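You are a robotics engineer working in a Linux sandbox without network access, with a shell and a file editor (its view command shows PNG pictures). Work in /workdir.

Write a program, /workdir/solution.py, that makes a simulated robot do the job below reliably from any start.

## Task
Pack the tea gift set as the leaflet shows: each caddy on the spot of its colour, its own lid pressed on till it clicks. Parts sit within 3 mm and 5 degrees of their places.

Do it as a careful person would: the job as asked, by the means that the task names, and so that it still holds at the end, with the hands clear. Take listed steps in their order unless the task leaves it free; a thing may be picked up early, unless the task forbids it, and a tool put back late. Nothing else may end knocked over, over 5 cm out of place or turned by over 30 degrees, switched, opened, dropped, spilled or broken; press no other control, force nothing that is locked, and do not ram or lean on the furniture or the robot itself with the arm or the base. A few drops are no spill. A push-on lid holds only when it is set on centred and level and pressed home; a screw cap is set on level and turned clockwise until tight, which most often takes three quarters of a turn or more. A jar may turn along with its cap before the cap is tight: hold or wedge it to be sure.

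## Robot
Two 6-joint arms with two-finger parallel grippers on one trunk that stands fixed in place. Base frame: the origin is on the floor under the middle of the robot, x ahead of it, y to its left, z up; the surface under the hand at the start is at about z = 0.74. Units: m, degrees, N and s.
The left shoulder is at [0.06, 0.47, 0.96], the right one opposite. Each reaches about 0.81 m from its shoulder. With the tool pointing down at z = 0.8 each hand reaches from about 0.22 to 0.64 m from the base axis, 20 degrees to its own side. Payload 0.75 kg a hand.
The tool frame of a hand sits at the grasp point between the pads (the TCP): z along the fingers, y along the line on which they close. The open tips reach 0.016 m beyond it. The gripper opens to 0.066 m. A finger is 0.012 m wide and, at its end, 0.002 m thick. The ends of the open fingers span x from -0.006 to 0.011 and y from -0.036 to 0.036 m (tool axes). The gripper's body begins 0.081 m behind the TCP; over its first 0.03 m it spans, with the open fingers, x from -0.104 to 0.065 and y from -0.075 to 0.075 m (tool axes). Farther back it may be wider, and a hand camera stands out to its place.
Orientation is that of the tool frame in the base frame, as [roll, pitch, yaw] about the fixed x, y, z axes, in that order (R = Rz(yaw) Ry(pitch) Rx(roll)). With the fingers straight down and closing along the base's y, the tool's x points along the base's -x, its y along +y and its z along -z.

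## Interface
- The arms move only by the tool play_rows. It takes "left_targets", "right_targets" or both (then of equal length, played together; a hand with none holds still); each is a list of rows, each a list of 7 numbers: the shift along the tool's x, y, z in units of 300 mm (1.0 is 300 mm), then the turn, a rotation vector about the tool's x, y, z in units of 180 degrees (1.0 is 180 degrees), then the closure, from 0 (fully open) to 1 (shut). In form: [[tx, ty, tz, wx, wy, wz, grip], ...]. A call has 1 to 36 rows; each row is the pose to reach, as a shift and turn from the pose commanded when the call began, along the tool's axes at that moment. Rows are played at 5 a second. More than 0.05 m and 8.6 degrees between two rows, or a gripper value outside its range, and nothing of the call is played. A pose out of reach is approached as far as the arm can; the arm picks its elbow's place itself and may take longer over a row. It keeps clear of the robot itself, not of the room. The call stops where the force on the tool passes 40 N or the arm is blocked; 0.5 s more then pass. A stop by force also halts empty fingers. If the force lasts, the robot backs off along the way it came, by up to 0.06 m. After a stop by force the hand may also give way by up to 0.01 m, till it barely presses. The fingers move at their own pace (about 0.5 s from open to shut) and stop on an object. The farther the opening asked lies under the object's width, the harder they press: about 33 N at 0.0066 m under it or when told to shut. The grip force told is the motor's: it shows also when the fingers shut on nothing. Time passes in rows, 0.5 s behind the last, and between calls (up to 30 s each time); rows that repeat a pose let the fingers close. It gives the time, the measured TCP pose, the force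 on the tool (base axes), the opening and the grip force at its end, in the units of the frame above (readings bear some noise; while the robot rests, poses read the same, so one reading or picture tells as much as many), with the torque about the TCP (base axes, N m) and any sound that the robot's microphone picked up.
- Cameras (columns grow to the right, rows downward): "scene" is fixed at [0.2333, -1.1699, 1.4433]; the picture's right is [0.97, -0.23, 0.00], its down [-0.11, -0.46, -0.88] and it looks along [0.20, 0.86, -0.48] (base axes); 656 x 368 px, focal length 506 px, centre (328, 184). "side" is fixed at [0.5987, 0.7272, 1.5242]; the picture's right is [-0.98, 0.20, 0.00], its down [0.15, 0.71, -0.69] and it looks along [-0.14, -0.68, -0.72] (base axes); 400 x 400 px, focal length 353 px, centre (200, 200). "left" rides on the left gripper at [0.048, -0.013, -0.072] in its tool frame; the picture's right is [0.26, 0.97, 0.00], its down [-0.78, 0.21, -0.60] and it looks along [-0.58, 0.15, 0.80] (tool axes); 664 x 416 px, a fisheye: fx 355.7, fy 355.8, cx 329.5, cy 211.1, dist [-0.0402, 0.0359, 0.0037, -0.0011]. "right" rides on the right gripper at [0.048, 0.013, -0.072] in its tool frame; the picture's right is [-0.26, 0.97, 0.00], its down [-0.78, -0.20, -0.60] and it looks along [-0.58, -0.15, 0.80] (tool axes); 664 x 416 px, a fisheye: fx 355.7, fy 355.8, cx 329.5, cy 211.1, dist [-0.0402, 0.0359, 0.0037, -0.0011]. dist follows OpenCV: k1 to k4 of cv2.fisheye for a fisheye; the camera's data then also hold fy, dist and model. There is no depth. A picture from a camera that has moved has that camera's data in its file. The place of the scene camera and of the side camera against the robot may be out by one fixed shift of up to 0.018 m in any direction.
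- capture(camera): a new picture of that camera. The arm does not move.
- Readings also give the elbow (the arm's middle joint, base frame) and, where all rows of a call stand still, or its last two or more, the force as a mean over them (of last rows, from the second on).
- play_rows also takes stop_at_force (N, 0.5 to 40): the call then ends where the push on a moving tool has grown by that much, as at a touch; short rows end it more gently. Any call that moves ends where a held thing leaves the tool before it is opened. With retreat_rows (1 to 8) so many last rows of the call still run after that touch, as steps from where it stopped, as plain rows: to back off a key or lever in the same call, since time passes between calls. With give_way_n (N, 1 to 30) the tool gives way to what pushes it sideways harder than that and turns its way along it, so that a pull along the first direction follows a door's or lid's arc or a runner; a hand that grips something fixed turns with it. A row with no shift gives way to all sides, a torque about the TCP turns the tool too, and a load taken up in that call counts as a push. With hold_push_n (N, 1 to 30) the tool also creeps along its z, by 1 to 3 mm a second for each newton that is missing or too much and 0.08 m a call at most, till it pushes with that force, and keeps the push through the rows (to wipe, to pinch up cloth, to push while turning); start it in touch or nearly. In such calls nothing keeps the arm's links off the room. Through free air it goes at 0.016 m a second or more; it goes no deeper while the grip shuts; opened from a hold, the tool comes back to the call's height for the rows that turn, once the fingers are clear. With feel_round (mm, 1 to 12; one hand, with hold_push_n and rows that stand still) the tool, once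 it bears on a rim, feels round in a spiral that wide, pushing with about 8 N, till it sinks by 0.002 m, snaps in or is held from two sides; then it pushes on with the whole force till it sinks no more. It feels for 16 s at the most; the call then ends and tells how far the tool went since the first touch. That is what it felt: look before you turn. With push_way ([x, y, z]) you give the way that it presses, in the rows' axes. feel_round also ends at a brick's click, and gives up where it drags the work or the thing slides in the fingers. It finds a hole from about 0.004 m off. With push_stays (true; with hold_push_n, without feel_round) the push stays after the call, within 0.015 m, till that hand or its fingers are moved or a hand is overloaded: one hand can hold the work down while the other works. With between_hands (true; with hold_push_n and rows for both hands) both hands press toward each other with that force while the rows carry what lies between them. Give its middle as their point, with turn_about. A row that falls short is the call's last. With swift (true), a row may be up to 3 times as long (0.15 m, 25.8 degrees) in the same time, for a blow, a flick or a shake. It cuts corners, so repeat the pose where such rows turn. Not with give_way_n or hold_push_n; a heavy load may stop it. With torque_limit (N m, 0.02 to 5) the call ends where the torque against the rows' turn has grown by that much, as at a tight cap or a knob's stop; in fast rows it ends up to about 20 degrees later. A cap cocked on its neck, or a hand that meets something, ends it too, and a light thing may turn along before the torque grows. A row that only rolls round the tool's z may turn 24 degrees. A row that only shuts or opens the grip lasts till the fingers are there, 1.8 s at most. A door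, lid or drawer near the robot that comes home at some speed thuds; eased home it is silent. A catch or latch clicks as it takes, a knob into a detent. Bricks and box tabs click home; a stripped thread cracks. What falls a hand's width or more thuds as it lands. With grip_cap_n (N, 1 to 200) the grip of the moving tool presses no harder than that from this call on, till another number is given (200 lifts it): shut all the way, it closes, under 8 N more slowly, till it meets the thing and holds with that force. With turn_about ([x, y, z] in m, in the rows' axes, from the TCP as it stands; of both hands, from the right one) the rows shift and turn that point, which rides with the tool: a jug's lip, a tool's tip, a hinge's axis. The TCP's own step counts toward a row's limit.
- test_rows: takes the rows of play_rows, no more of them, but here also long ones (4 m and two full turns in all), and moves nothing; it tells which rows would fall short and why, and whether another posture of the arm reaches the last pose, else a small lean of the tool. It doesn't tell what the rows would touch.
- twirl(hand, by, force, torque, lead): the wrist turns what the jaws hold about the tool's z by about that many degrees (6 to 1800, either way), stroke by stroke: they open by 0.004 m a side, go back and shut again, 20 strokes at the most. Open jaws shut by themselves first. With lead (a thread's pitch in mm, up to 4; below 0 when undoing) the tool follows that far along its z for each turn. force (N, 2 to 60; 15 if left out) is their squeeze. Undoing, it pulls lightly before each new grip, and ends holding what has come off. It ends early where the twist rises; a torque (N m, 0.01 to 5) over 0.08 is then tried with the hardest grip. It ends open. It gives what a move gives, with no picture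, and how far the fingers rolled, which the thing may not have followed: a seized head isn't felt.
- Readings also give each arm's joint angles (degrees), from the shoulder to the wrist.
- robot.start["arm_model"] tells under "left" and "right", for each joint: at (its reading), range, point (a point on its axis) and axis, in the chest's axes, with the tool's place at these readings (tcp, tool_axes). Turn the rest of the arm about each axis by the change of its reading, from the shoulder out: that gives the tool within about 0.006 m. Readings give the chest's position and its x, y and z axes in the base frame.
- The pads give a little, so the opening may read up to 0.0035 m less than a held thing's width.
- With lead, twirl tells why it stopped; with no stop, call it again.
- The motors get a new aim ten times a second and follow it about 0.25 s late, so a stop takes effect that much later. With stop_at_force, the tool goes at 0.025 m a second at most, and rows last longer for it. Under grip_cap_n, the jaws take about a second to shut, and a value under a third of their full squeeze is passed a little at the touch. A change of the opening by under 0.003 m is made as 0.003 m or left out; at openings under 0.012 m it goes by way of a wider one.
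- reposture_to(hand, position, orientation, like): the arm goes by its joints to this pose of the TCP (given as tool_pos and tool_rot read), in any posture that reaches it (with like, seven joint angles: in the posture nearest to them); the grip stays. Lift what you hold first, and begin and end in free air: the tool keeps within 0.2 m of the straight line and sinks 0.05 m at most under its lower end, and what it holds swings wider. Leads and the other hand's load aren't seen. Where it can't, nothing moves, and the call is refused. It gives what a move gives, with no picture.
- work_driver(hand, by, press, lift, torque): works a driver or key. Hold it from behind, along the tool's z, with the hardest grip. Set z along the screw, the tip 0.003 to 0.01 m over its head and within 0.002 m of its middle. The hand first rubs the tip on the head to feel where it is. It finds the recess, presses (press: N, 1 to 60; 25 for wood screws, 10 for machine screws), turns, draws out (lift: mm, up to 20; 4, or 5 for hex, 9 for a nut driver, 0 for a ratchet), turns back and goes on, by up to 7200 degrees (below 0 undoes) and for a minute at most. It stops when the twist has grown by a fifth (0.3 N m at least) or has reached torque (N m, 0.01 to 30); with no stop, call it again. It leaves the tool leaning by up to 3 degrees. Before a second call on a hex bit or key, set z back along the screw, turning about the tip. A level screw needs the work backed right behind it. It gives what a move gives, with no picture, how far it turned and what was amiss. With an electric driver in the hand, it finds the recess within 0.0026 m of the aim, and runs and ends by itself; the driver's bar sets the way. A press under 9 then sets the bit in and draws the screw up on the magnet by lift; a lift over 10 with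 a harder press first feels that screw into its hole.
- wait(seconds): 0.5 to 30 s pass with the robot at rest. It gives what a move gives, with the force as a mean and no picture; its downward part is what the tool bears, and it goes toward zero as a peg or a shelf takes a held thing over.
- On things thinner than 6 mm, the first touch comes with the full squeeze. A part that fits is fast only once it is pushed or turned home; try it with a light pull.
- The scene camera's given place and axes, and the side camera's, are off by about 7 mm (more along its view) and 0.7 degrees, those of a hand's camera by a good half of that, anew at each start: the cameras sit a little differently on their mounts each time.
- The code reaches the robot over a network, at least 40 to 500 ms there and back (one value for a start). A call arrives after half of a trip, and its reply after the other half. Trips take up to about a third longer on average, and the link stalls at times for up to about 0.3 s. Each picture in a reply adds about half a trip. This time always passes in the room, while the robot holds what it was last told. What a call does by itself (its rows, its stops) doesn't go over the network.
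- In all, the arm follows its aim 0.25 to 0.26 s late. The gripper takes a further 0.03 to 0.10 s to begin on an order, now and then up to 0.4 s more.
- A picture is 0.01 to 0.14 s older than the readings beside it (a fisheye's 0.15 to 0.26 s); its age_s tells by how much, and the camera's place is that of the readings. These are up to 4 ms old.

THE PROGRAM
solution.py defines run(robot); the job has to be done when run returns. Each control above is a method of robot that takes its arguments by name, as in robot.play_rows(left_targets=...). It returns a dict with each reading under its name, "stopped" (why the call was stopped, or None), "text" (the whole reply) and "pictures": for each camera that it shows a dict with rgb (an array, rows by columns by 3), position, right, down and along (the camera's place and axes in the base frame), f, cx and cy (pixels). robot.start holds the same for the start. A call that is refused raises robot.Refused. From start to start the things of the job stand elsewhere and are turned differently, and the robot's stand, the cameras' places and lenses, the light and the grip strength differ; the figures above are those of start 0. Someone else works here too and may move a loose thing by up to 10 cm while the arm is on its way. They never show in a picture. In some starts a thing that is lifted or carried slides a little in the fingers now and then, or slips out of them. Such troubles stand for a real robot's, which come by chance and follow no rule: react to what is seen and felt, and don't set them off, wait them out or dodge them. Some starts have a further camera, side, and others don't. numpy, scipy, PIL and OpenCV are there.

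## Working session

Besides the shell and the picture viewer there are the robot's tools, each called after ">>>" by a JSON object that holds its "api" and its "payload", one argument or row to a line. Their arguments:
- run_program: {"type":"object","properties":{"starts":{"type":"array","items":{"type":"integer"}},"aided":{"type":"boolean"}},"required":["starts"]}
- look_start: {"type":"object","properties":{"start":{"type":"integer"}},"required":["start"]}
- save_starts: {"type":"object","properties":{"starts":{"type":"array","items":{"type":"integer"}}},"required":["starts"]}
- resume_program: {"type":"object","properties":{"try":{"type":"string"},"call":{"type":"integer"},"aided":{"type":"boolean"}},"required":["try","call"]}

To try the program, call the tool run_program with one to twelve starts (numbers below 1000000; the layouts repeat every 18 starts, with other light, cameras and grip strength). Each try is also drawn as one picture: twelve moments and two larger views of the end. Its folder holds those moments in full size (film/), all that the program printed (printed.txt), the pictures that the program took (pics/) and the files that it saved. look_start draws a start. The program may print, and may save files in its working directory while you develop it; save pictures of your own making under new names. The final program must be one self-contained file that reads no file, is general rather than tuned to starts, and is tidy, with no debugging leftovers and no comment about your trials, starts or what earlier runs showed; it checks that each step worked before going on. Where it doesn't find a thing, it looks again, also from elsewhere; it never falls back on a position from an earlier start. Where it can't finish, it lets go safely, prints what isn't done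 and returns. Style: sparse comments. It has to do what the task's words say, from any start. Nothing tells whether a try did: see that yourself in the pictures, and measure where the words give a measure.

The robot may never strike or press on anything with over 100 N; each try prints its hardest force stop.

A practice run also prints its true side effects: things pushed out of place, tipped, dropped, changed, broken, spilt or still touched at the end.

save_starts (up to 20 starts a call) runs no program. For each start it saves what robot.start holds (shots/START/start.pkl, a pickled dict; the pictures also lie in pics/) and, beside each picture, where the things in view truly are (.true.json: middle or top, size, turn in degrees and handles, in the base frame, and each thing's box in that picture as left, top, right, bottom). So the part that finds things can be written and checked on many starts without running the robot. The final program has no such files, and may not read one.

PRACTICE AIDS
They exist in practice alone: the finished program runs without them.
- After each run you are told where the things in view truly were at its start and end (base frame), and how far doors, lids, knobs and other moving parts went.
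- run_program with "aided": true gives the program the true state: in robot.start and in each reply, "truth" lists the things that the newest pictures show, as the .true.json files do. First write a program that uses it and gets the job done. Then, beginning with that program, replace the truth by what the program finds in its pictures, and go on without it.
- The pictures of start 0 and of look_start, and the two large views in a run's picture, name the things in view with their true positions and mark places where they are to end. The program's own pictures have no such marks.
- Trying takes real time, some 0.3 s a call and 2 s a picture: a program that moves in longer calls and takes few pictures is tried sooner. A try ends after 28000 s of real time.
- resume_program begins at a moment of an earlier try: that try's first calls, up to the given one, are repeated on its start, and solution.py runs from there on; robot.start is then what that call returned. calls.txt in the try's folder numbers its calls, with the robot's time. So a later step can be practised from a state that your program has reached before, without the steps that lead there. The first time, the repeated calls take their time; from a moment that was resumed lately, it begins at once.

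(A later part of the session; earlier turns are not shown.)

```bash
cd /workdir && cat src/g_search.py src/h_plan.py
```

```text
# ---------------------------------------------------------------- finding things

ROOM = np.array([(0.26, -0.68), (0.84, 0.62)])


def lattice(low, high, step):
    return np.stack(np.meshgrid(*(np.arange(a, b, step) for a, b in zip(low, high))), -1).reshape(-1, 2)


def overhang(mat, places):
    """How far places lie outside the mat, and the outward direction."""
    local = (places - mat.T[:2, 3]) @ mat.T[:2, :2]
    outside = (local - np.clip(local, MAT.shape.low[:2], MAT.shape.high[:2])) @ mat.T[:2, :2].T
    return np.linalg.norm(outside, axis=-1), unit(outside)


def level_poses(places, yaws, z=MAT_Z):
    poses = np.repeat([pose(R=rot_z(yaw)) for yaw in yaws], len(places), 0)
    poses[:, :2, 3], poses[:, 2, 3] = np.tile(places, (len(yaws), 1)), z
    return poses


def over_tray(tray, places):
    return np.all(np.abs((places - tray.T[:2, 3]) @ tray.T[:2, :2]) < [0.068, 0.134], -1)


def ground(world, places):
    """The height of the table, the mat or the tray's floor."""
    return np.where(overhang(world.mat, places)[0] > 0, TABLE_Z, MAT_Z + FLOOR * MM * over_tray(world.tray, places))


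def standing_poses(kind, world, places):
    """Round things on their foot: level, or leaning over the mat's edge."""
    out, direction = overhang(world.mat, places)
    foot = kind.shape.cones[0, 4]
    leaning = (out > 0) & (out < foot)
    tilt = leaning * np.arcsin((MAT_Z - TABLE_Z) / (foot + out))
    poses = level_poses(places, [0], np.where(leaning, MAT_Z - out * np.tan(tilt), ground(world, places)))
    poses[:, :3, :3] = Rotation.from_rotvec(np.cross(UP, np.pad(direction, ((0, 0), (0, 1)))) * tilt[:, None]).as_matrix()
    return poses


def lying_poses(kind, world, places):
    lying = pose(R=rot_y(87 if kind is CUP else 90))
    yaws = range(0, 360, 20)
    return level_poses(places, yaws, np.tile(ground(world, places), len(yaws)) + 23.7 * MM) @ lying @ pose(-kind.shape.middle)


def tilt_of(T):
    return angle(T[:3, 2], UP)


def aligned(kind, target, T):
    """The pose that looks the same as target and is nearest to T."""
    if kind.round:
        return pose(target[:3, 3], swing(T[:3, 2], target[:3, 2]) @ T[:3, :3])
    return target if target[:3, 0] @ T[:3, 0] > 0 else target @ pose(R=rot_z(180))


def rest_spread(world, kind, T, across):
    """How uncertain a resting pose is; a thing that stands on flat ground can only be off along it."""
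    edge = overhang(world.mat, T[:2, 3] + 0.006 * DIRECTIONS[44:56, :2])[0] if kind.round else np.zeros(1)
    if edge.max() > 0 and edge.min() < 0.025 and tilt_of(T) < 45:
        return spread(across, across, 2.5, 7, 7, 1)
    if tilt_of(T) > 2.5 or (kind is not TRAY and T[2, 3] > ground(world, T[:2, 3]) + 2.5 * MM):
        return spread(across, across, 3, *[8 if kind.round else 2] * 3)
    return spread(across, across, 0.15, 0.1, 0.1, 1 if kind.round else across)


def candidates(world, kind, low, high):
    """Sets of poses in which the kind may rest within a rectangle, the likelier set first."""
    if kind is TRAY or kind is COVER:
        yield level_poses(lattice(low, high, 0.014), range(0, 360 if kind is TRAY else 180, 8))
    elif not kind.round:
        places = lattice(low, high, 0.005)
        yield level_poses(places[overhang(world.mat, places)[0] == 0], range(0, 180, 10))
    else:
        yield standing_poses(kind, world, lattice(low, high, 0.005))
        if kind.family != "lid":
            yield lying_poses(kind, world, lattice(low, high, 0.009))


def sharpen(views, kind, T):
    """The best-fitting level pose in the close neighbourhood of T."""
    for step in (3 * MM, 1.2 * MM):
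        near = level_poses(lattice((-2 * step,) * 2, (2.1 * step,) * 2, step) * [2, 1], np.arange(-3, 4) * step * 500, 0)
        T = T @ near[agreement(views, kind.shape, T @ near).argmax()]
    return T


def taken(points, others):
    """Which points lie within other things."""
    inside = np.zeros(len(points), bool)
    for other in others:
        if other.kind not in (TABLE, MAT, TRAY, *HOLDERS.values()):
            inside |= other.shape.distance(apply(inv(other.world), points)) < 6 * MM
    return inside


def settle_in(world, kind, views, T):
    """Fits the kind to the views from near T; gives the share of its edges that they show, and the pose."""
    thing = Thing(kind, T if kind.round else sharpen(views, kind, T))
    showing = [view for view in views if view.shows(thing) and norm(view.eye - thing.centre) < 0.5]
    reach = min(22, 3 + 1.8 / min([norm(view.eye - thing.centre) for view in showing], default=1))
    scene = [thing, *(other for other in world.standing() if other.kind is not TRAY or kind is not TRAY)]
    edges, _ = fit(showing, scene, {thing: reach}, [thing], rest_spread(world, kind, thing.T, 4))
    if kind.round and tilt_of(thing.T) < 45 and overhang(world.mat, thing.T[:2, 3])[0] > 0:
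        thing.T = standing_poses(kind, world, thing.T[None, :2, 3])[0]
        edges, _ = fit(showing, scene, {thing: 5}, [thing], spread(2, 2, 1, 3, 3, 1))
    return sum(edge.matched(1.8) for edge in edges) / (sum(edge.expected for edge in edges) + 15), thing.T


def likeliest(kind, views, T):
    """The kind's colour variant that the views bear out best at T."""
    variants = next((kinds.values() for kinds in (CADDIES, CLOSED, LIDS) if kind in kinds.values()), [kind])
    return max(variants, key=lambda variant: agreement(views, variant.shape, T[None])[0])


def sightings(world, kind, views, count=1, low=ROOM[0], high=ROOM[1]):
    """Up to count poses at which both colours and edges show a thing of the kind, the best first."""
    found = []
    for poses in candidates(world, kind, low, high):
        if len(poses) > 5000:
            poses = poses[~taken(poses[:, :3, :3] @ kind.shape.middle + poses[:, :3, 3], world.standing())]
            poses = poses[np.argsort(-agreement(views, kind.shape, poses, 6))[:4000]]
        middles = poses[:, :3, :3] @ kind.shape.middle + poses[:, :3, 3]
        scores = np.where(taken(middles, world.standing()), -1, agreement(views, kind.shape, poses))
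        for _ in range(2 * count + 2):
            if not np.any(scores > 0.005) or sum(share > 0.8 for _, share, _ in found) >= count:
                break
            best = scores.argmax()
            scores[np.linalg.norm(middles - middles[best], axis=1) < 0.03] = -1
            share, T = settle_in(world, kind, views, poses[best])
            if likeliest(kind, views, T) is kind:
                found.append((share + agreement(views, kind.shape, T[None])[0], share, T))
        if sum(share > 0.72 for _, share, _ in found) >= count:
            break
    best = []
    for _, share, T in sorted(found, key=lambda f: -f[0]):
        apart = all(norm(apply(T, kind.shape.middle) - apply(other, kind.shape.middle)) > 0.03 for other in best)
        if apart and share > (0.3 if kind in HOLDERS else 0.45):
            best.append(T)
    return best[:count]


# ---------------------------------------------------------------- grips and ways

TIP = np.array([(-1.2, 0, 16.75), (8.8, 0, 16.75)]) * MM
PALM_SKIN = PALM.skin(0.018)
FINGER_SKINS = {sign: shape.skin(0.006) for sign, shape in FINGERS.items()}


class Grip:
    """The hand's pose in a thing's frame, the thing's width there, and how much the grip is disliked."""

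    def __init__(self, R, point, width, cost, by_tips=True):
        self.T, self.width, self.cost = pose(np.multiply(point, MM) - R @ PAD, R), width * MM, cost
        if by_tips:
            self.T[2, 3] += point[2] * MM - apply(self.T, TIP)[:, 2].min()


def grips_for(kind, lying=False):
    def dislike(lean):
        return (lean / 50) ** 2 + 0.3 * (lean < 0)

    leans = (0, 10, 20, 28, 35, 41, 47, 53, -15, -30, -45)
    if kind is COVER:
        return [Grip(rot_x(across) @ tool(0, along), (0, 0, 98.5), 12, dislike(along) + (across / 35) ** 2, False)
                for along in (0, 15, 28, 40, 50, -20, -35) for across in (0, 15, -15, 28, -28, 38, -38)]
    if not kind.round:
        offsets = (33, -33, -50, -84, -100, -110, 100) if kind is LONG else (26, -26, -38, -48)
        return [Grip(tool(0, lean), (x, 0, z), 3, dislike(lean) + abs(x) / 100 + (z - 19) / 4)
                for lean in leans for x in offsets for z in (19, 23)[:1 + (lean > 40)]]
    width = 2000 * kind.shape.high[0] - (kind is CUP)
    grips = [Grip(tool(0, lean), (0, 0, 3 if kind.family == "lid" else 34), width, dislike(lean)) for lean in leans]
    if lying:
        grips += [Grip(tool(0, lean), (0, 0, 25), width, 1, False) for lean in (70, 90, 110, 130, -70, -90, -110, -130)]
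    return grips


def hand_skin(opening):
    """Points on the hand, and the room that each should keep."""
    points = np.vstack([PALM_SKIN, *(skin + [0, sign * opening / 2, 0] for sign, skin in FINGER_SKINS.items())])
    return points, 1 * MM + 0.045 * (TIP[0, 2] - points[:, 2])


class Obstacles:
    def __init__(self, bodies):
        self.bodies = [(inv(body.world), body.shape) for body in bodies]

    def slack(self, T, points, margins):
        """The least room beyond their margins that points carried at T keep, up to 2 cm."""
        points, least = apply(T, points), 0.02
        low, high = points.min(0), points.max(0)
        for back, shape in self.bodies:
            centre, extent = apply(back, (low + high) / 2), np.abs(back[:3, :3]) @ (high - low) / 2 + 0.03
            if np.all(centre + extent > shape.low) and np.all(centre - extent < shape.high):
                local = apply(back, points)
                near = np.all((local > shape.low - 0.03) & (local < shape.high + 0.03), 1)
                if near.any():
                    least = min(least, (shape.distance(local[near]) - margins[near]).min())
        return least


def awkwardness(q):
    """Grows near the wrist's singularity, the ends of the joints' ranges and the end of the reach."""
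    over = np.maximum([(26 - q[4] / DEG) / 14, (abs(q[5]) / DEG - 125) / 40, (abs(q[3]) / DEG - 100) / 40,
                       (42 - q[2] / DEG) / 14, (q[2] / DEG - 135) / 20], 0)
    return np.square(over).sum() + 0.25 * (q[3] / (90 * DEG)) ** 2 + 0.05 * abs(q[5])


def backed(T, distance):
    return T @ pose([0, 0, -distance])


def reachable(arm, T):
    """T, drawn toward the shoulder as far as the reach asks."""
    wrist = backed(T, LINKS[5, 2])[:3, 3] - arm.base[:3, 3]
    return shifted(T, -unit(wrist * [1, 1, 0]) * 1.1 * max(0.0, norm(wrist) - SPAN + 0.005))


def opening_for(width):
    return min(OPEN, width + 0.016)


def stance(arm, kind, T, hold, width, rise, obstacles, grace=0.0):
    """The cost and pose of the best way to have the hand at hold on the kind at T, with room to come and go."""
    options = []
    for yaw in range(0, 360, 15 if kind.round else 180):
        hand = T @ pose(R=rot_z(yaw)) @ hold
        if hand[2, 2] < -0.3 and norm(backed(hand, LINKS[5, 2])[:3, 3] - arm.base[:3, 3]) < SPAN:
            joints = [arm.joints(hand, 0.003 - grace), arm.joints(shifted(hand, rise * UP), 0.002 - grace),
                      arm.joints(reachable(arm, backed(hand, 0.06)))]
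            if all(q is not None for q in joints):
                options.append((sum(map(awkwardness, joints)) / 3, hand))
    best, skin = (np.inf, None), hand_skin(opening_for(width))
    for cost, hand in sorted(options, key=lambda option: option[0]):
        if cost >= best[0]:
            break
        room = obstacles.slack(hand, *skin)
        for later in (backed(hand, 0.02), backed(hand, 0.045), shifted(hand, 0.025 * UP)):
            room = room if room < -grace else min(room, obstacles.slack(later, *skin))
        ample = 1.5 * MM if kind.family == "lid" else 4 * MM
        cost += np.square(max(0.0, 1 - room / ample))
        if room >= -grace and cost < best[0]:
            best = cost, hand
    return best


def smooth(u):
    u = np.clip(u, 0, 1)
    return u * u * (3 - 2 * u)


def paced(path, step):
    """The joint path cut into rows that start and end gently."""
    path = np.array(path)
    places = np.array([chain(q)[2][:3, 3] for q in path])
    effort = np.maximum(np.linalg.norm(np.diff(places, axis=0), axis=1) / step,
                        (np.abs(np.diff(path, axis=0)) / [1, 1, 1, 1.3, 1.3, 1.5]).max(1) / (150 * step * DEG))
    total = np.concatenate([[0], np.cumsum(effort + 1e-6)])
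    marks = eased(math.ceil(total[-1]) + 1) * total[-1]
    return list(np.column_stack([np.interp(marks, total, column) for column in path.T]))


def arcs(arm, start, end):
    """Joint paths from start to end, the flattest first; a held thing only turns about the vertical where it can."""
    first, last = arm.true(start), arm.true(end)
    change = last[:3, :3] @ first[:3, :3].T
    tipping = swing(change.T @ UP, UP)
    twist = heading((change @ tipping.T)[:, 0])
    u = np.linspace(0, 1, 41)[1:]
    for lift, tuck in ((0, 0), (4, 0), (9, 0), (15, 0), (23, 0), (33, 0), (45, 0), (25, 20), (40, 30), (55, 45)):
        progress = smooth((u - 0.15) / 0.7) if lift else u
        path = start + np.outer(progress, end - start)
        path[:, 1] -= lift * DEG * smooth(u / 0.3) * smooth((1 - u) / 0.3)
        path[:, 2] += tuck * DEG * smooth(u / 0.4) * smooth((1 - u) / 0.4)
        if not arm.held:
            if np.all((path > LIMITS[:, 0]) & (path < LIMITS[:, 1])) or not lift:
                yield list(path)
            continue
        for turn in (twist, twist - math.copysign(360, twist)):
            level = []
            for q, share in zip(path, progress):
                R = rot_z(share * turn) @ rot(share * rotvec(tipping)) @ first[:3, :3]
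                level.append(arm.joints(backed(pose(backed(arm.true(q), LINKS[5, 2])[:3, 3], R), -LINKS[5, 2]), -0.004))
            if all(q is not None for q in level) and np.abs(np.diff(level, axis=0)).max() < 35 * DEG:
                yield level


def paths(arm, T):
    """Joint paths to T: plain arcs first, then arcs with a straight rise before and a straight descent after."""
    here = arm.true(arm.q)
    for rises in ((0, 0), (0.04, 0), (0, 0.04), (0.04, 0.04), (0.09, 0.09)):
        out, back = (arm.line(H, reachable(arm, shifted(H, rise * UP)), 0.012) for H, rise in zip((here, T), rises))
        if out and back:
            for arc in arcs(arm, out[-1], back[-1]):
                yield [*out, *arc, *back[::-1], arm.joints(T)]


def way_to(arm, T, obstacles):
    """Joint rows that take the hand and its load to T through free air, or None."""
    if arm.joints(T) is None:
        return None
    points, margins = hand_skin(arm.width)
    if arm.held:
        load = apply(arm.held.T, arm.held.shape.skin(0.015))
        points, margins = np.vstack([points, load]), np.concatenate([margins, np.full(len(load), 2 * MM)])
    ends = [(H[:3, 3], obstacles.slack(H, points, margins) - 3 * MM, apply(H, points)[:, 2].min() - 3 * MM)
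            for H in (arm.true(arm.q), T)]
    for path in paths(arm, T):
        for q in path[::2] + path[1::2]:
            H = arm.true(q)
            need = min(0.014, *(room + 0.15 * norm(H[:2, 3] - at[:2]) for at, room, _ in ends))
            floor = min(MAT_Z + 0.075, *(low + max(0.0, norm(H[:2, 3] - at[:2]) - 0.025) for at, _, low in ends))
            if apply(H, points)[:, 2].min() < floor or obstacles.slack(H, points, margins) < need:
                break
        else:
            return paced([arm.q, *path], 0.025 if arm.held else 0.035)
    return None


def viewpoint(arm, target, distance, turn=0, lean=0, roll=0, floor=0.14):
    """A pose from which the hand's camera sees the target, with the hand at least floor above the mat."""
    for extra in range(0, 60, 5):
        R = tool(heading(target - arm.shoulder) + turn, lean + extra, roll)
        T = pose(target - distance * R @ rot_y(-24) @ UP - R @ arm.mount[:3, 3], R)
        T[2, 3] += max(0.0, MAT_Z + floor - apply(T, hand_skin(OPEN)[0])[:, 2].min())
        if arm.joints(T, 0.004) is not None:
            return T
    return None


class Hop:
    """One pick and place: which arm takes a thing how, and where it goes."""

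    def __init__(self, cost, arm, grip, hand, target, final):
        self.cost, self.arm, self.grip, self.hand, self.target, self.final = cost, arm, grip, hand, target, final


def rise_for(kind, packed):
    """How far a thing goes straight up from, or down to, its place."""
    if kind is COVER:
        return 0.072 if packed else 0.03
    return 0.042 if packed and kind.family != "lid" else 0.03


def free_places(world, thing):
    """Level places on the mat with room around them for a round thing."""
    places = apply(world.mat.T, np.pad(lattice((-0.15, -0.42), (0.151, 0.421), 0.025), ((0, 0), (0, 1))))
    room = np.full(len(places), 0.06)
    for other in world.standing(thing):
        if other.kind not in (TABLE, MAT):
            for height in (0.006, 0.03):
                room = np.minimum(room, other.shape.distance(apply(inv(other.world), places + height * UP)))
    return places[room > 0.036], room[room > 0.036]


def route(world, thing, goal, whim):
    """The first hop of the best way to the goal: straight there, or to a place where a better grip can be had."""
    kind, lying = thing.kind, tilt_of(thing.T) > 45
    obstacles, grips = Obstacles(world.standing(thing)), grips_for(kind, lying)
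    keys = [(arm, grip) for arm in world.arms for grip in grips]
    dislike = {key: key[1].cost + whim() for key in keys}

    def rated(T, among, packed=False):
        rating = {key: stance(key[0], kind, T, key[1].T, key[1].width, rise_for(kind, packed), obstacles) for key in among}
        return dict(sorted(((key, value) for key, value in rating.items() if value[1] is not None),
                           key=lambda item: item[1][0] + dislike[item[0]]))

    there = rated(goal, keys, True)
    here = rated(thing.T, keys if kind.round else there, over_tray(world.tray, thing.centre[:2]))
    best = min((Hop(here[key][0] + there[key][0] + dislike[key], *key, here[key][1], goal, True)
                for key in here if key in there and not lying), key=lambda hop: hop.cost, default=None)
    if not kind.round or not here or not there or (best and best.cost < 2.5):
        return best
    places, room = free_places(world, thing)
    strain = sum(np.maximum(np.linalg.norm(places - key[0].shoulder, axis=1) - 0.58, 0) ** 2
                 for key in (next(iter(here)), next(iter(there))))
    righting = [key for key in here if abs(tilt_of(key[1].T) - 180) < 60]
    tried = []
    for place in places[np.argsort(20 * strain - 10 * room + 0.3 * np.linalg.norm(places - thing.centre, axis=1))]:
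        if len(tried) == 14 or (best and len(tried) >= 5):
            break
        if any(norm(place - other) < 0.04 for other in tried):
            continue
        tried.append(place)
        if righting:
            targets, firsts, seconds = [pose(place)], righting[:6], list(there)[:3]
        else:
            targets = lying_poses(kind, world, place[None, :2])[::3]
            firsts, seconds = list(here)[:3], [key for key in keys if 115 < tilt_of(key[1].T) < 140]
        for target in targets:
            put, taken_up = rated(target, firsts), rated(target, seconds)
            if put and taken_up:
                onward = min(value[0] + dislike[key] + there.get(key, [0])[0] for key, value in taken_up.items())
                for key, (cost, _) in put.items():
                    cost += here[key][0] + 0.5 * dislike[key] + onward + 1.5
                    if best is None or cost < best.cost:
                        best = Hop(cost, *key, here[key][1], target, False)
    return best
```

```bash
cd /workdir && cat src/i_skills.py src/j_job.py
```

```text
# ---------------------------------------------------------------- looking round

class Trouble(Exception):
    """A step that didn't work out and may be tried again."""


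def must(condition, otherwise):
    if not condition:
        raise Trouble(otherwise)


WANTED = {COVER: 1, LONG: 1, SHORT: 3, **dict.fromkeys([*CADDIES.values(), *LIDS.values()], 1), CUP: 4}


def coverage(view, points, bodies=(), steep=0.8):
    """How well the view shows points past the fingers and other bodies, from 0 to 1."""
    distance, rays = np.linalg.norm(points - view.eye, axis=1), unit(points - view.eye)
    clear = view.inside(view.project(points), 25) & (view.cast(rays, bodies)[0] > distance)
    return clear * np.minimum(0.33 / distance, 1) ** 2 * np.clip(-rays[:, 2] / steep, 0, 1) ** 2


class Scout(World):
    """Moves the hands through free air and finds the things with their cameras."""

    def __init__(self, robot):
        super().__init__(robot)
        self.unseen = [Thing(UNSEEN, pose())]
        self.parked, self.wanted = set(), dict(WANTED)
        self.random = np.random.default_rng(1)
        self.first_views = {arm: self.view(arm, robot.start["pictures"][arm.side]) for arm in self.arms}

    def obstacles(self, arm):
        other = self.other(arm)
        return Obstacles(self.standing() + self.unseen + other.body() + [other.held] * bool(other.held))

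    def travel(self, arm, T):
        self.park(self.other(arm))
        self.go(arm, T)

    def go(self, arm, T):
        if not arm.synced:
            arm.sync()
        path = way_to(arm, T, self.obstacles(arm))
        must(path, f"the {arm.side} hand has no free way")
        self.parked.discard(arm)
        must(arm.follow(path, hold=3), f"the {arm.side} arm was stopped on its way")

    def park(self, arm):
        if arm not in self.parked:
            self.go(arm, pose(arm.shoulder + [0.25, 0, 0.05], tool(0, 0)))
            self.parked.add(arm)

    def reach(self, arm, T):
        """Goes to a viewpoint, if there is a way."""
        if T is None or not way_to(arm, T, Obstacles(self.standing() + self.unseen)):
            return False
        arm.grip = arm.grip if arm.held else 0.0
        self.travel(arm, T)
        return True

    def vantage(self, eye, thing):
        """Brings a hand's camera to where it sees the thing well, a flat one from the side; tells whether it could."""
        other = self.other(eye)
        if not other.held:
            self.park(other)
        obstacles, skin = self.obstacles(eye), hand_skin(OPEN)[0]
        points = apply(thing.world, self.random.permutation(thing.shape.skin(0.03))[:60])
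        screens = other.body() + [near for near in self.standing(thing) if norm(near.centre - thing.centre) < 0.12]

        def worth(T):
            view = self.first_views[eye].moved(T)
            toward = unit(thing.centre - view.eye)
            facing = -toward[2] if thing.kind.round or thing.kind is TRAY else abs(toward @ thing.world[:3, 1])
            seen = coverage(view, points + 3 * MM * UP, screens, 0.3).mean() * 0.27 / norm(thing.centre - view.eye)
            return seen * (0.3 + facing) - 0.1 * awkwardness(eye.joints(T))

        low, high = (0.22 if other.held else 0.17, -60, -10, -20), (0.36, 60, 45, 20)
        hands = [viewpoint(eye, thing.centre, *self.random.uniform(low, high), 0.1) for _ in range(90)]
        hands = [T for T in hands if T is not None and obstacles.slack(T, skin, np.full(len(skin), 0.025)) > 0
                 and eye.sign * (T[1, 3] - other.hand.T[1, 3]) > 0.1]
        for T in sorted(hands, key=worth, reverse=True)[:5]:
            if worth(T) > 0.05 and way_to(eye, T, obstacles):
                eye.grip = 0.0
                self.go(eye, T)
                return True
        return False

    def visit(self, arm, place, *how):
        return self.reach(arm, viewpoint(arm, np.array([*place[:2], MAT_Z]), *how))

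    def find_tray(self, arm):
        for place in ((0.55, -0.03), (0.55, -0.2), (0.55, 0.15), (0.42, -0.03)):
            if not self.visit(arm, place, 0.36, 10 * arm.sign):
                continue
            view = self.view(arm)
            view.weigh()
            found = sightings(self, TRAY, [view], 1, (0.35, -0.4), (0.8, 0.35))
            if not found:
                continue
            if self.tray is None:
                self.tray = self.add(TRAY, found[0], spread(40, 40, 0.01, 0.001, 0.001, 5))
                self.mat = self.add(MAT, found[0] @ pose([-0.055, 0, 0]), spread(4, 4, 0.01, 0.001, 0.001, 0.5), self.tray)
                self.surroundings += [Thing(kind, pose(), self.mat) for kind in (TABLE, LEAFLET)]
            elif self.tray.lost:
                self.replace_tray(found[0])
            self.anchor(view, self.tray, found[0][:3, 3])
            self.learn(view)
            if self.tray.matched > 0.6 * self.tray.expected:
                return view
        raise Trouble("the tray is not to be seen")

    def replace_tray(self, T):
        """The tray has been found elsewhere; what is packed in it has gone along."""
        move = aligned(TRAY, T, self.tray.T) @ inv(self.tray.T)
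        for thing in self.things:
            if thing is self.tray or thing.packed:
                thing.T, thing.lost = move @ thing.T, False
        self.jolt(5)

    def calibrate(self, arm):
        """Learns the arm's errors from views of the tray in very different postures."""
        self.fit_camera(self.first_views[arm])
        views = [self.find_tray(arm)]
        for aside, distance, turn, lean, roll in ((0, 0.27, -35, -5, 0), (0, 0.24, 35, 10, 0),
                                                  (0.03, 0.2, 0, 30, 20), (0.05, 0.17, -10, 0, -20)):
            if self.visit(arm, self.tray.centre + [0, arm.sign * aside, 0], distance, arm.sign * turn, lean, roll):
                views.append(self.look(arm))
        return views

    def sweep(self, arm, places, views=(), distance=0.31):
        """Takes further views till each place has been seen well about twice."""
        points = np.column_stack([places, np.full(len(places), MAT_Z + 0.02)])
        seen = sum((coverage(view, points) for view in views), np.zeros(len(points)))
        hands = [viewpoint(arm, target, distance, *self.random.uniform((-45, -25, -25), (45, 15, 25)))
                 for target in self.random.choice(points, 150)]
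        hands = [T for T in hands if T is not None and awkwardness(arm.joints(T)) < 2]
        gains = np.array([coverage(self.first_views[arm].moved(T), points) for T in hands]).reshape(-1, len(points))
        chosen, taken_now = [], []
        while len(gains) and len(chosen) < 9:
            worth = (np.sqrt(np.minimum(seen + gains, 1.8)) - np.sqrt(np.minimum(seen, 1.8))).sum(1)
            best = worth.argmax()
            if worth[best] < min(4, 0.05 * len(points)):
                break
            chosen.append(hands[best])
            seen += gains[best]
            gains[[norm(T[:3, 3] - hands[best][:3, 3]) < 0.07 for T in hands]] = 0
        while chosen:
            T = chosen.pop(np.argmin([np.abs(arm.joints(T, -0.01) - arm.q).max() for T in chosen]))
            if self.reach(arm, T):
                taken_now.append(self.look(arm))
        return taken_now

    def area(self, arm):
        """The arm's half of the mat and of the table round it."""
        ys = sorted([-0.02 * arm.sign, 0.54 * arm.sign])
        return apply(self.mat.T, np.pad(lattice((-0.2, ys[0]), (0.27, ys[1]), 0.03), ((0, 0), (0, 1))))[:, :2]

    def spot_colours(self, views):
        """The colours of the tray's spots, from its left end on."""
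        spots = apply(self.tray.T, [[ROW * MM, (1.5 - k) * PITCH * MM, FLOOR * MM] for k in range(4)])
        off = np.zeros((4, 4))
        for view in views:
            pixels = view.project(spots)
            seen = view.inside(pixels) & (view.cast(view.rays(pixels), [self.tray])[1] == MATERIAL["spot"])
            misfits = misfit(tones(view.sample(pixels))[:, None], [MATERIAL[colour] for colour in COLOURS])
            off += seen[:, None] * np.minimum(misfits, 30)
        return [COLOURS[k] for k in min(itertools.permutations(range(4)), key=lambda order: off[range(4), order].sum())]

    def missing(self):
        counts = {kind: count - sum(thing.kind is kind and not thing.lost for thing in self.things)
                  for kind, count in self.wanted.items()}
        return {kind: count for kind, count in counts.items() if count > 0}

    def discover(self, views, *within):
        """Searches the views for all that is missing."""
        for view in views:
            view.frame.parent.T = view.arm.true(view.q)
            view.weigh()
            view.mask([thing for thing in self.things if not thing.lost and thing.kind is not MAT and view.shows(thing)])
        for kind, count in self.missing().items():
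            for T in sightings(self, kind, views, count, *within):
                lost = [thing for thing in self.things if thing.kind is kind and thing.lost]
                thing = min(lost, key=lambda other: norm(other.T[:3, 3] - T[:3, 3]), default=None)
                if thing is None:
                    thing = self.add(kind, T, rest_spread(self, kind, T, 4))
                    if kind in HOLDERS:
                        thing.holder = self.add(HOLDERS[kind], T, rest_spread(self, kind, T, 4))
                thing.T, thing.lost, thing.packed = T, False, False
                self.reset(thing, rest_spread(self, kind, T, 4))
                for view in views:
                    view.mask([thing])

    def survey(self):
        views = []
        for arm in self.arms:
            views += self.calibrate(arm)
            views += self.sweep(arm, self.area(arm), views)
        self.discover(views)
        for view in views:
            self.learn(view)
        self.colours = self.spot_colours(views)
        self.search()
        self.unseen = []

    def search(self):
        """Looks for whatever is missing: first round where it last was, then everywhere."""
        for thing in self.things:
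            if thing.lost:
                last = thing.centre[:2]
                arm = min(self.arms, key=lambda arm: norm(arm.shoulder[:2] - last))
                near = lattice(last - 0.12, last + 0.121, 0.03)
                self.discover(self.sweep(arm, near[np.linalg.norm(near - last, axis=1) < 0.125], (), 0.26),
                              last - 0.17, last + 0.17)
        for arm in 2 * self.arms:
            if self.missing():
                self.discover(self.sweep(arm, self.area(arm)))


# ---------------------------------------------------------------- the job

ALLOWED = 1.9 * MM


class Place(Frame):
    """Where a thing of a kind belongs, and the thing that was packed there."""

    def __init__(self, kind, parent, x, y, z, yaw=0):
        super().__init__(pose(np.multiply([x, y, z], MM), rot_z(yaw)), parent)
        self.kind, self.thing, self.failures = kind, None, 0

    @property
    def filled(self):
        return self.thing is not None and self.thing.packed is self


class Packer(Handler):
    def __init__(self, robot):
        super().__init__(robot)
        self.steps = []

    def read_tray(self):
        """Lays out the leaflet's steps, each a list of places."""
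        rows = [(1.5 - k) * PITCH for k in range(4)]
        caddies = [Place(CADDIES[colour], self.tray, ROW, y, FLOOR) for colour, y in zip(self.colours, rows)]
        self.steps = [[Place(LONG, self.tray, 0, 0, FLOOR, 90)],
                      [Place(SHORT, self.tray, 0, y, FLOOR) for y in (-PITCH, 0, PITCH)],
                      caddies,
                      [Place(LIDS[place.kind.colour], place, 0, 0, 47.5) for place in caddies],
                      [Place(CUP, self.tray, -ROW, y, FLOOR) for y in rows[::-1]],
                      [Place(COVER, self.tray, 0, 0, FLOOR, 90)]]

    def unfilled(self):
        return [place for step in self.steps for place in step if not place.filled]

    def sits(self, thing, place):
        """Whether the thing is in its place; where that is in doubt, it is looked at again."""
        eyes = sorted(self.arms, key=lambda arm: norm(arm.shoulder - thing.centre))
        for eye in (None, *eyes):
            if eye and self.vantage(eye, thing):
                self.loosen(thing, self.leeway(thing, 3))
                self.look(eye)
            _, up, turn = misplacement(thing, place)
            if thing.share > 0.45 and abs(up) < 3 * MM and turn < 4:
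                self.level(thing, place.world[2, 3])
                if misplacement(thing, place)[0] < ALLOWED:
                    return True
        thing.lost = thing.share < 0.3
        return False

    def audit(self):
        """Looks the packed things over; one that has left its place is loose again."""
        places = [place for step in self.steps for place in step if place.filled and place.thing in self.things]
        doubtful = set()
        for eye in self.arms:
            if places and self.vantage(eye, self.tray):
                self.jolt(0.5)
                self.follow_tray(self.look(eye))
                doubtful |= {place for place in places if place.thing.expected > 25 and place.thing.share < 0.3}
        for place in places:
            if place in doubtful or misplacement(place.thing, place)[0] > ALLOWED:
                place.thing.expected = place.thing.matched = 0
                place.thing.packed = self.sits(place.thing, place) and place

    def close(self, arm, spot):
        """The held lid has clicked onto the spot's caddy: from now on they are one thing."""
        lid, caddy = arm.held, spot.thing
        self.things.remove(lid)
        self.wanted.update({lid.kind: 0, caddy.kind: 0, CLOSED[lid.kind.colour]: 1})
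        caddy.kind = spot.kind = CLOSED[lid.kind.colour]
        caddy.T = inv(arm.hand.T) @ pose([*lid.world[:2, 3], caddy.T[2, 3]])
        caddy.shape, caddy.parent, caddy.packed, arm.held = caddy.kind.shape, arm.hand, False, caddy
        self.reset(caddy, slide_spread(caddy, 0.3))
        self.check_hold(arm)
        self.set_down(arm, spot, 1 * MM)

    def fetch(self, place):
        """Brings a thing home on the place, by way of others where the grip has to change; gives the arm."""
        kind = place.kind
        target = Frame(pose(place.T[:3, 3]), place.parent.thing) if kind.family == "lid" else place
        for _ in range(5):
            if any(thing.lost for thing in self.things) or kind in self.missing():
                self.search()
            loose = [thing for thing in self.things if thing.kind is kind and not (thing.packed or thing.lost)]
            must(loose, f"the {kind.name} is not to be seen")
            for thing in sorted(loose, key=lambda thing: norm(thing.T[:3, 3] - target.world[:3, 3])):
                hop = route(self, thing, target.world, lambda: self.random.uniform(0, 0.2 * place.failures))
                if hop:
                    break
            must(hop, f"there is no way to pack the {kind.name}")
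            self.pick(thing, hop)
            self.deliver(hop.arm, target if hop.final else Frame(hop.target), hop.final)
            if hop.final:
                return hop.arm
            self.release(hop.arm, Frame(hop.target))
        raise Trouble(f"the {kind.name} doesn't get to its place")

    def pack(self, place):
        arm = self.fetch(place)
        place.thing = arm.held
        if place.kind.family == "lid":
            place.thing.packed, place = place, place.parent
            self.close(arm, place)
        self.release(arm, place)
        place.thing.packed = self.sits(place.thing, place) and place
        must(place.filled, f"the {place.kind.name} doesn't sit in its place")

    def work(self):
        self.survey()
        self.read_tray()
        sure = True
        while self.unfilled():
            step = next(step for step in self.steps if not all(place.filled for place in step))
            place = min((place for place in step if not place.filled), key=lambda place: place.failures)
            try:
                self.tidy()
                if not sure:
                    self.audit()
                    sure = True
                    continue
                self.pack(place)
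                sure = [place.kind for place in self.unfilled()] != [COVER]
            except Trouble:
                place.failures, sure = place.failures + 1, False
                if place.failures > 7:
                    raise

    def finish(self):
        try:
            self.tidy()
            for arm in self.arms:
                self.park(arm)
        except Trouble as trouble:
            print("The hands may not be clear:", trouble)


def run(robot):
    packer = Packer(robot)
    try:
        packer.work()
    except Trouble as trouble:
        print(f"Stopped, as {trouble}. Not packed:", ", ".join(p.kind.name for p in packer.unfilled()) or "anything")
    packer.finish()
```

```bash
cd /workdir && cat src/k_hands.py exp/log.py; cat st.sh
```

```text
# ---------------------------------------------------------------- picking and placing

def misplacement(thing, target):
    """How far a thing is from a place: across, in height at its highest end, and in degrees."""
    T = thing.world
    home = aligned(thing.kind, target.world, T)
    off = apply(T, thing.shape.middle) - apply(home, thing.shape.middle)
    size = thing.shape.high[:2]
    return norm(off[:2]), off[2] + np.abs(T[2, :2]) @ size * (not thing.kind.round), norm(gap(T, home)[3:]) / DEG


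def pinched(kind, T):
    """A pose in the hand's frame after the closing fingers have centred the thing."""
    if kind in HOLDERS:
        grip, turn = PAD, swing(T[:3, 1], [0, np.sign(T[1, 1]), 0])
        return pose(grip + turn @ (T[:3, 3] - grip) * [1, 0, 1], turn @ T[:3, :3])
    origin, axis = (T[:3, 3], T[:3, 2]) if kind.round else (apply(T, [0, 0, 0.1003]), T[:3, 0])
    grip, turn = origin + axis * (axis @ (PAD - origin)), swing(axis, axis * [1, 0, 1])
    return pose(grip * [1, 0, 1] + turn @ (T[:3, 3] - grip), turn @ T[:3, :3])


def slide_spread(thing, amount=1.0):
    """How a held thing may have slid and swung about the pads."""
    carry, stiff = carrying(thing.T[:3, 3] - PAD), 0.4 if thing.kind in HOLDERS else 1.5
    return amount ** 2 * carry @ spread(2, 0.3, 2, stiff, 4, stiff) @ carry.T


class Handler(Scout):
    """Picks things up and sets them down, watching them all the while."""

    def watch(self, arm, thing):
        """Looks at a loose thing; whatever has gone from its place is marked as lost."""
        self.loosen(thing, rest_spread(self, thing.kind, thing.T, 1.5 if thing.kind.round else 0.4) / 2)
        view = self.look(arm)
        if thing.share < 0.6:
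            self.loosen(thing, rest_spread(self, thing.kind, thing.T, 8))
            self.learn(view)
        for other in self.things:
            near = other.kind in self.wanted and not other.packed and norm(other.centre - view.eye) < 0.25
            other.lost |= near and other.expected > 60 and other.share < 0.15
        thing.lost = thing.share < 0.4
        must(not any(other.lost for other in self.things if other.expected or other is thing), "something has moved")

    def pick(self, thing, hop):
        arm, width, hold = hop.arm, hop.grip.width, inv(thing.T) @ hop.hand
        if thing.kind in HOLDERS and self.vantage(arm, thing):
            self.watch(arm, thing)
        top = apply(thing.T, thing.shape.skin(0.05))[:, 2].max()
        depth = (top - apply(hop.hand, TIP)[:, 2].min() + 5 * MM) / -hop.hand[2, 2]
        far = backed(hop.hand, min(depth + 0.03, 0.075))
        far[2, 3] += max(0.0, MAT_Z + 0.07 - apply(far, TIP)[:, 2].min())
        arm.grip = closure(OPEN if thing.kind.round else opening_for(width) + 0.015)
        self.travel(arm, reachable(arm, far))
        self.watch(arm, thing)
        self.confirm(arm, thing, hold, width)
        arm.grip, arm.low = closure(opening_for(width)), True
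        must(arm.move(reachable(arm, backed(thing.T @ hold, min(depth, 0.05)))), "the approach was stopped")
        self.watch(arm, thing)
        self.confirm(arm, thing, hold, width)
        must(arm.settle(thing.T @ hold, 1.3 * MM, 1.5 * MM), "the approach was stopped")
        must(norm(arm.miss(thing.T @ hold)) < 4 * MM, "the fingers met something")
        arm.jaws(width - 0.008)
        must(abs(arm.width - width) < min(7 * MM, 0.8 * width), f"the fingers missed the {thing.kind.name}")
        rise, thing.origin = rise_for(thing.kind, over_tray(self.tray, thing.centre[:2])), thing.T
        thing.T, thing.parent, thing.packed = pinched(thing.kind, inv(arm.hand.T) @ thing.T), arm.hand, False
        arm.held, arm.span = thing, arm.width
        self.reset(thing, slide_spread(thing, 0.4))
        must(arm.move(reachable(arm, shifted(arm.hand.T, rise * UP)), 0.012), "the lift was stopped")
        arm.low = False
        self.check_hold(arm)

    def confirm(self, arm, thing, hold, width):
        """Makes sure that a planned grip still has room."""
        hand = thing.T @ hold
        room = Obstacles(self.standing(thing)).slack(hand, *hand_skin(opening_for(width)))
        must(arm.joints(hand) is not None and room > -1 * MM, f"the {thing.kind.name} needs another grip")

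    def check_hold(self, arm):
        """Sees how the thing now sits in the fingers, also with the other hand's camera if that is at hand."""
        thing, helper = arm.held, self.other(arm)
        must(arm.holds(), f"the {thing.kind.name} has slipped out")
        self.loosen(thing, slide_spread(thing, 0.3))
        for eye in [arm] * (thing.kind not in HOLDERS) + [helper] * (helper not in self.parked):
            view = self.look(eye)
            self.follow_tray(view)
            self.follow_slide(arm, view)
            must(thing.share > 0.25, f"the {thing.kind.name} isn't seen in the hand")

    def follow_tray(self, view):
        tray = self.tray
        if tray.expected > 60 and tray.share < 0.3 and norm(tray.centre - view.eye) < 0.3:
            self.jolt(6)
            self.learn(view)
            tray.lost = tray.share < 0.2
            must(not tray.lost, "the tray has moved")

    def follow_slide(self, arm, view):
        """A slide in the fingers is believed only if it fits the picture much better."""
        thing = arm.held
        starts = [thing.T]
        if thing.share < 0.6:
            view.weigh()
            slides = np.array([pose(PAD + [x, 0, z], rot_y(turn)) @ pose(-PAD) @ thing.T
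                               for x, z in lattice((-0.02, -0.02), (0.021, 0.021), 0.004) for turn in range(-40, 41, 4)])
            starts.append(slides[agreement([view], thing.shape, arm.hand.T @ slides).argmax()])
        for T in starts:
            slid = Thing(thing.kind, T, arm.hand)
            scene = [slid, *(other for other in self.scene(view) if other is not thing)]
            edges = fit([view], scene, {slid: 25}, [slid], slide_spread(slid, 2))[0][0]
            if edges.matched() > max(1.2 * thing.matched + 5, 0.55 * edges.expected):
                thing.T = slid.T
                self.reset(thing, slide_spread(thing, 0.5))
                self.learn(view)

    def over(self, arm, target, height):
        """The hand's pose that has its load at a height over the target."""
        thing = arm.held
        return shifted(aligned(thing.kind, target.world, thing.world), height * UP) @ inv(thing.T)

    def carry(self, arm, target, rise):
        """Brings the held thing over the target, in a stance from which it can be set down."""
        thing = arm.held
        for _ in range(3):
            obstacles = Obstacles(self.standing())
            hand = stance(arm, thing.kind, target.world, inv(thing.T), arm.width, rise, obstacles, 1.5 * MM)[1]
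            must(hand is not None, f"the {thing.kind.name} can't be set down in this grip")
            self.travel(arm, shifted(hand, rise * UP))
            if not thing.kind.round and arm.holds():
                self.vantage(self.other(arm), thing)
            self.check_hold(arm)
            hand = self.over(arm, target, 0)
            if arm.joints(hand) is not None and obstacles.slack(hand, *hand_skin(opening_for(arm.width))) > -2 * MM:
                return
        raise Trouble(f"the {thing.kind.name} keeps sliding")

    def line_up(self, arm, target, height, within):
        for slack in (1.3, 1.3, 1.5, 2):
            must(arm.settle(self.over(arm, target, height), within, 1.5 * MM), "the descent was stopped")
            self.check_hold(arm)
            if arm.miss(self.over(arm, target, height))[0] < slack * within:
                return
        raise Trouble(f"the {arm.held.kind.name} can't be lined up")

    def lowered(self, arm, target, height):
        """Like over, but keeping the fine turn of the wrist."""
        marks = arm.marks().mean(0)
        return shifted(arm.hand.T, apply(self.over(arm, target, height), marks) - apply(arm.hand.T, marks))

    def set_down(self, arm, target, within):
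        """Slides the held thing onto the target in light touch."""
        must(arm.settle(self.over(arm, target, -1 * MM), within, 2.2 * MM, free=False), "the descent was stopped")

    def slot_in(self, arm, target, above, entered):
        thing = arm.held
        self.line_up(arm, target, above, 0.9 * MM)
        must(arm.move(self.lowered(arm, target, entered), 0.004, free=False), "the descent was stopped")
        self.jolt(0.4)
        self.check_hold(arm)
        must(misplacement(thing, target)[1] < entered + 6 * MM, f"the {thing.kind.name} doesn't go in")
        for force in (3, 4, 6):
            must(arm.press(self.over(arm, target, 0), force, thing.T[:3, 3]), "the descent was stopped")
            self.jolt(0.5)
            self.check_hold(arm)
            home = misplacement(thing, target)[1] < 3 * MM
            arm.rest()
            if home:
                return
        raise Trouble(f"the {thing.kind.name} jams")

    def press_on(self, arm, target):
        self.line_up(arm, target, 12.5 * MM, 0.8 * MM)
        lid, home = arm.held, self.lowered(arm, target, 0)
        arm.sounds = ""
        for force in (12, 20, 27):
            if arm.clicked() or not arm.press(home, force, lid.T[:3, 3]):
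                break
        self.jolt(0.4)
        must(arm.clicked(), f"the {lid.kind.name} doesn't click")
        arm.rest()

    def place(self, arm, target, final):
        kind = arm.held.kind
        self.carry(arm, target, rise_for(kind, final))
        arm.low = True
        if final and kind.family == "lid":
            self.press_on(arm, target)
        elif kind in HOLDERS:
            self.slot_in(arm, target, *((0.035, 0.022) if final else (0.016, 0.005)))
        elif final and kind is COVER:
            self.slot_in(arm, target, 0.037, 0.022)
        else:
            self.line_up(arm, target, 5 * MM, 2.5 * MM)
            self.set_down(arm, target, 1 * MM if final else 3 * MM)

    def deliver(self, arm, target, final):
        """Brings the held thing home on the target, trying again as long as it stays in the hand."""
        for _ in range(2):
            try:
                return self.place(arm, target, final)
            except Trouble:
                self.recover(arm)
                if not arm.held:
                    raise
        self.place(arm, target, final)

    def set_aside(self, arm):
        """Puts the held thing down where there is room, or else back where it was."""
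        thing, obstacles = arm.held, Obstacles(self.standing())
        targets = [thing.origin]
        if thing.kind.round:
            places = free_places(self, thing)[0]
            places = places[np.argsort(np.abs(np.linalg.norm(places - arm.shoulder, axis=1) - 0.47))][:40]
            targets = [pose(place) for place in places] + list(lying_poses(thing.kind, self, places[:6, :2])[::5])
        for T in targets:
            if stance(arm, thing.kind, T, inv(thing.T), arm.width, rise_for(thing.kind, False), obstacles)[1] is not None:
                self.deliver(arm, Frame(T), False)
                return self.release(arm, Frame(T))
        raise Trouble(f"the {thing.kind.name} can't be put down")

    def release(self, arm, target):
        thing, T = arm.held, arm.held.world
        arm.jaws(opening_for(arm.width + 2 * MM))
        thing.parent, arm.held = None, None
        thing.T = aligned(thing.kind, target.world, T)
        thing.T[:2, 3] = T[:2, 3]
        self.reset(thing, self.leeway(thing, 1.5 if tilt_of(T) < 45 else 5))
        self.withdraw(arm)
        self.jolt(0.3)
        for eye in (arm, self.other(arm)):
            if eye not in self.parked:
                self.look(eye)

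    def leeway(self, thing, across):
        """How far a thing may be from where it was let go; one that goes into slots may also have stuck."""
        if thing.kind.round:
            return rest_spread(self, thing.kind, thing.T, across)
        return spread(across, across, *[1.3 * across] * 3, 1)

    def withdraw(self, arm):
        must(arm.move(reachable(arm, backed(arm.hand.T, 0.05)), 0.012), "the hand can't draw back")
        arm.low = False

    def recover(self, arm):
        """After a trouble: gives up a lost load, and gets the hand and what it holds into free air."""
        if arm.held and not arm.holds():
            thing, arm.held = arm.held, None
            thing.T, thing.parent, thing.lost = thing.world, None, True
        if arm.low and arm.held:
            arm.move(reachable(arm, shifted(arm.hand.T, 0.035 * UP)), 0.012, free=False)
        elif arm.low:
            arm.jaws(min(OPEN, arm.width + 0.016))
            self.withdraw(arm)
        arm.low = False
        if self.tray.lost:
            self.find_tray(min(self.arms, key=lambda eye: bool(eye.held)))

    def tidy(self):
        """Gets both hands empty and into free air."""
        for arm in self.arms:
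            self.recover(arm)
            if arm.held:
                self.set_aside(arm)


# ---- dev only
import pickle, os, re, time, traceback
np.set_printoptions(precision=1, suppress=True, linewidth=200)
START = int((re.findall(r'start(\d+)', os.getcwd()) or [0])[-1])
import sys
def tag(name):
    f=sys._getframe(2); N=[]
    while f: N.append(f.f_code.co_name); f=f.f_back
    return (name,*[n for n in N[::-1] if n in ('survey','search','pick','place','recover','inspect','watch','travel','settle','jaws','check_hold','carry','line_up','press','rest','release','withdraw','park','sync','sits','vantage','audit')])
class Rec:
    def __init__(s, r): s.r, s.start, s.log, s.truth, s.t = r, r.start, [], {}, 0
    def __getattr__(s, n):
        def call(**k):
            try: rep = getattr(s.r, n)(**k)
            except s.r.Refused as e:
                say('REFUSED', n, e); raise
            s.log.append((n, k, {**rep, 'tag': tag(n), 'pictures': {c: {a: b for a, b in p.items() if a != 'rgb'} for c, p in (rep.get('pictures') or {}).items()}}))
            s.t = rep.get('time', s.t)
            if rep.get('truth'): s.truth = rep['truth']
            if rep.get('stopped'): say('STOP', n, rep['stopped'])
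            extra = [l for l in rep['text'].split('\n') if not re.match(r'\s*(time|left[_ ]|right[_ ]|chest|picture|truth|(left|right) joints allow|$)', l)]
            if extra and n != 'capture': say('TEXT', ' | '.join(extra)[:160])
            return rep
        return call if n != 'Refused' else s.r.Refused
OUT = open('dev.txt', 'w') if 'NOFILE' not in globals() else None
def say(*a):
    line = f'[{POS.i if "POS" in globals() else len(REC.log)} {REC.t:.0f}s] ' + ' '.join(map(str, a))
    if OUT: OUT.write(line + '\n'); OUT.flush()
    else: print(line)
def mmdeg(g): return np.r_[g[:3] / MM, g[3:] / DEG].round(1)
def wrap(cls, name, after=None, before=None):
    f = getattr(cls, name)
    def g(self, *a, **k):
        b = before(self, *a, **k) if before else None
        try: r = f(self, *a, **k)
        except Trouble as e:
            pass
            raise
        if after: after(self, b, r, *a, **k)
        return r
    setattr(cls, name, g)
def truth_gap(w, th):
    C = [t for t in REC.truth or [] if all(x in t['name'] for x in th.kind.name.split()) and ('lid' in t['name']) == (th.kind.family == 'lid')]
    if not C: return ''
    o = w.tray.T[:3, 3] + 0; true = np.array([.54 + .05 * round((o[0] - .54) / .05), -.02 + .05 * round((o[1] + .02) / .05), MAT_Z])
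    c = apply(inv(w.tray.T), th.centre) + true; t = min(C, key=lambda t: norm(t['centre'] - c))
    return f"est-true {((c - t['centre']) / MM).round(1)} tilt {tilt_of(th.world):.1f}/{t['tilt']}"
def held_state(w, b, r, arm):
    th = arm.held; say(' hold', f'{th.matched}/{th.expected}', 'moved', mmdeg(gap(th.T, b)), f'w {arm.width * 1e3:.1f}', truth_gap(w, th))
def released(w, b, r, arm, target):
    say(' released', f'{b.matched}/{b.expected}', 'off', mmdeg(gap(b.T, aligned(b.kind, target.world, b.T))), truth_gap(w, b))
wrap(Handler, 'pick', before=lambda w, th, hop: say('PICK', th.kind.name, hop.arm.side, f'lean {180 - tilt_of(hop.grip.T):.0f} x {hop.grip.T[0, 3] * 1e3:.0f} cost {hop.cost:.1f}', 'final' if hop.final else f'relay {(hop.target[:3, 3] * 1e3).round()}', 'at', (th.centre * 1e3).round(), 'q', (hop.arm.joints(hop.hand) / DEG).round()))
wrap(Handler, 'watch', before=lambda w, arm, th: th.T, after=lambda w, b, r, arm, th: say(' watch', f'{th.matched}/{th.expected}', 'moved', mmdeg(gap(th.T, b)), truth_gap(w, th)))
wrap(Handler, 'check_hold', before=lambda w, arm: arm.held.T, after=held_state)
wrap(Handler, 'release', before=lambda w, arm, t: arm.held, after=released)
wrap(Packer, 'read_tray', after=lambda w, b, r: say('MAT', mmdeg(gap(w.mat.T, w.tray.T @ pose([-.055, 0, 0]))), w.colours, 'worst', sorted([(truth_gap(w, t), t.kind.name) for t in w.things if t.kind in w.wanted and truth_gap(w, t)], key=lambda e: -max(abs(float(x)) for x in re.findall(r'-?[\d.]+', e[0].split('[')[1].split(']')[0])))[:3]))
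wrap(Packer, 'finish', before=lambda w: say('FINISH', 'unfilled', [p.kind.name for p in w.unfilled()], 'failures', sum(p.failures for s in w.steps for p in s), 'lag', [((a.lag - LAG) / DEG).round(1).tolist() for a in w.arms], 'tray moved', w.tray and mmdeg(gap(w.tray.T, w.mat.T @ pose([.055, 0, 0])))))
wrap(Packer, 'sits', after=lambda w, b, r, th, goal: say('SITS' if r else 'NOT SEATED', th.kind.name, np.array(misplacement(th, goal)) * [1e3, 1e3, 1], f'{th.matched}/{th.expected}', truth_gap(w, th)))
_must = must
def must(c, o):
    if not c: say('TROUBLE', o)
    _must(c, o)
wrap(Scout, 'discover', before=lambda w, *a: (set(t for t in w.things if not t.lost), time.process_time()), after=lambda w, b, r, *a: say('FOUND', [(t.kind.name[:8], *(t.centre[:2] * 1e3).round().astype(int).tolist(), round(tilt_of(t.T))) for t in w.things if t not in b[0] and not t.lost and t.kind in w.wanted], 'missing', [k.name for k in w.missing()], f'{time.process_time() - b[1]:.0f}s'))
wrap(Arm, 'settle', before=lambda a, *x, **k: len(REC.log), after=lambda a, b, r, T, *x, **k: say('  settle', len(REC.log) - b, np.array(a.miss(T)) / MM, mmdeg(gap(a.hand.T, T))[3:]))
wrap(Scout, 'vantage', after=lambda w, b, r, arm, th: say(' vantage', arm.side, th.kind.name, r, (arm.hand.T[:3, 3] * 1e3).round()))
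wrap(Packer, 'audit', after=lambda w, b, r: say('AUDIT', [(p.kind.name[:7], round(misplacement(p.thing, p)[0] * 1e3, 1), f'{p.thing.matched}/{p.thing.expected}') for s in w.steps for p in s if p.thing in w.things]))
wrap(Arm, 'press', after=lambda a, b, r, T, F, p: say('  press', F, mmdeg(gap(a.hand.T, T)), 'F', a.reply.get(a.side + '_mean force'), 'q', (a.q / DEG).round()))
wrap(Arm, 'rest', before=lambda a: a.hand.T, after=lambda a, b, r: say('  rest', mmdeg(gap(a.hand.T, b))))
wrap(Arm, 'jaws', before=lambda a, o: a.hand.T, after=lambda a, b, r, o: say('  jaws', f'{o * 1e3:.0f} -> {a.width * 1e3:.1f}', a.reply[a.side + '_finger_force'], mmdeg(gap(a.hand.T, b))))
_run = run
def run(robot):
    global REC
    REC = Rec(robot)
    try: _run(REC)
    except Exception:
        say('CRASH', ' / '.join(l.strip() for l in traceback.format_exc().split('\n') if 'File' in l or l[:1] not in ' ')[-700:]); print('CRASH')
    finally:
        if OUT: pickle.dump((robot.start, REC.log), open('calls.pkl', 'wb')); pickle.dump(SNAPS, open('snaps.pkl', 'wb'))
SNAPS = []
def kind_key(th):
    return next((k for k, v in globals().items() if v is th.kind), None) or next(f'{n}[{k!r}]' if n != 'HOLDERS' else f'HOLDERS[{"LONG" if k is LONG else "SHORT"}]' for n in ('CADDIES', 'CLOSED', 'LIDS', 'HOLDERS') for k, v in globals()[n].items() if v is th.kind)
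def snap(w, b, r, view):
    if not hasattr(view, 'call'): return
    held = [a.held for a in w.arms]
    SNAPS.append(dict(call=view.call, now=POS.i if 'POS' in globals() else len(REC.log), side=view.arm.side, gain=view.gain, camera=view.frame.T, hand=view.frame.parent.T, fingers=[f.T for f in view.fingers],
                      other=[f.world for f in w.other(view.arm).body()], things=[(kind_key(t), t.world, t.expected, t.matched, t in held, bool(t.packed), t.lost) for t in w.surroundings + w.things]))
wrap(World, 'learn', after=snap)
wrap(World, 'view', after=lambda w, b, r, *a: setattr(r, 'call', POS.i if 'POS' in globals() else len(REC.log)))
#!/bin/bash
for r in runs/$1*; do echo "== $r"; grep -E "TROUBLE|NOT SEATED|STOP|CRASH|FINISH|REFUSED|FOUND" $r/dev.txt | tail -n +2 | sed 's/the commanded pose is now the measured one//; s/play_rows stopped in //' | cut -c1-${2:-150} | awk '{k=$0; sub(/^\[[^]]*\] /,"",k); if(k!=p) print; p=k}' | head -${3:-14}; done
```

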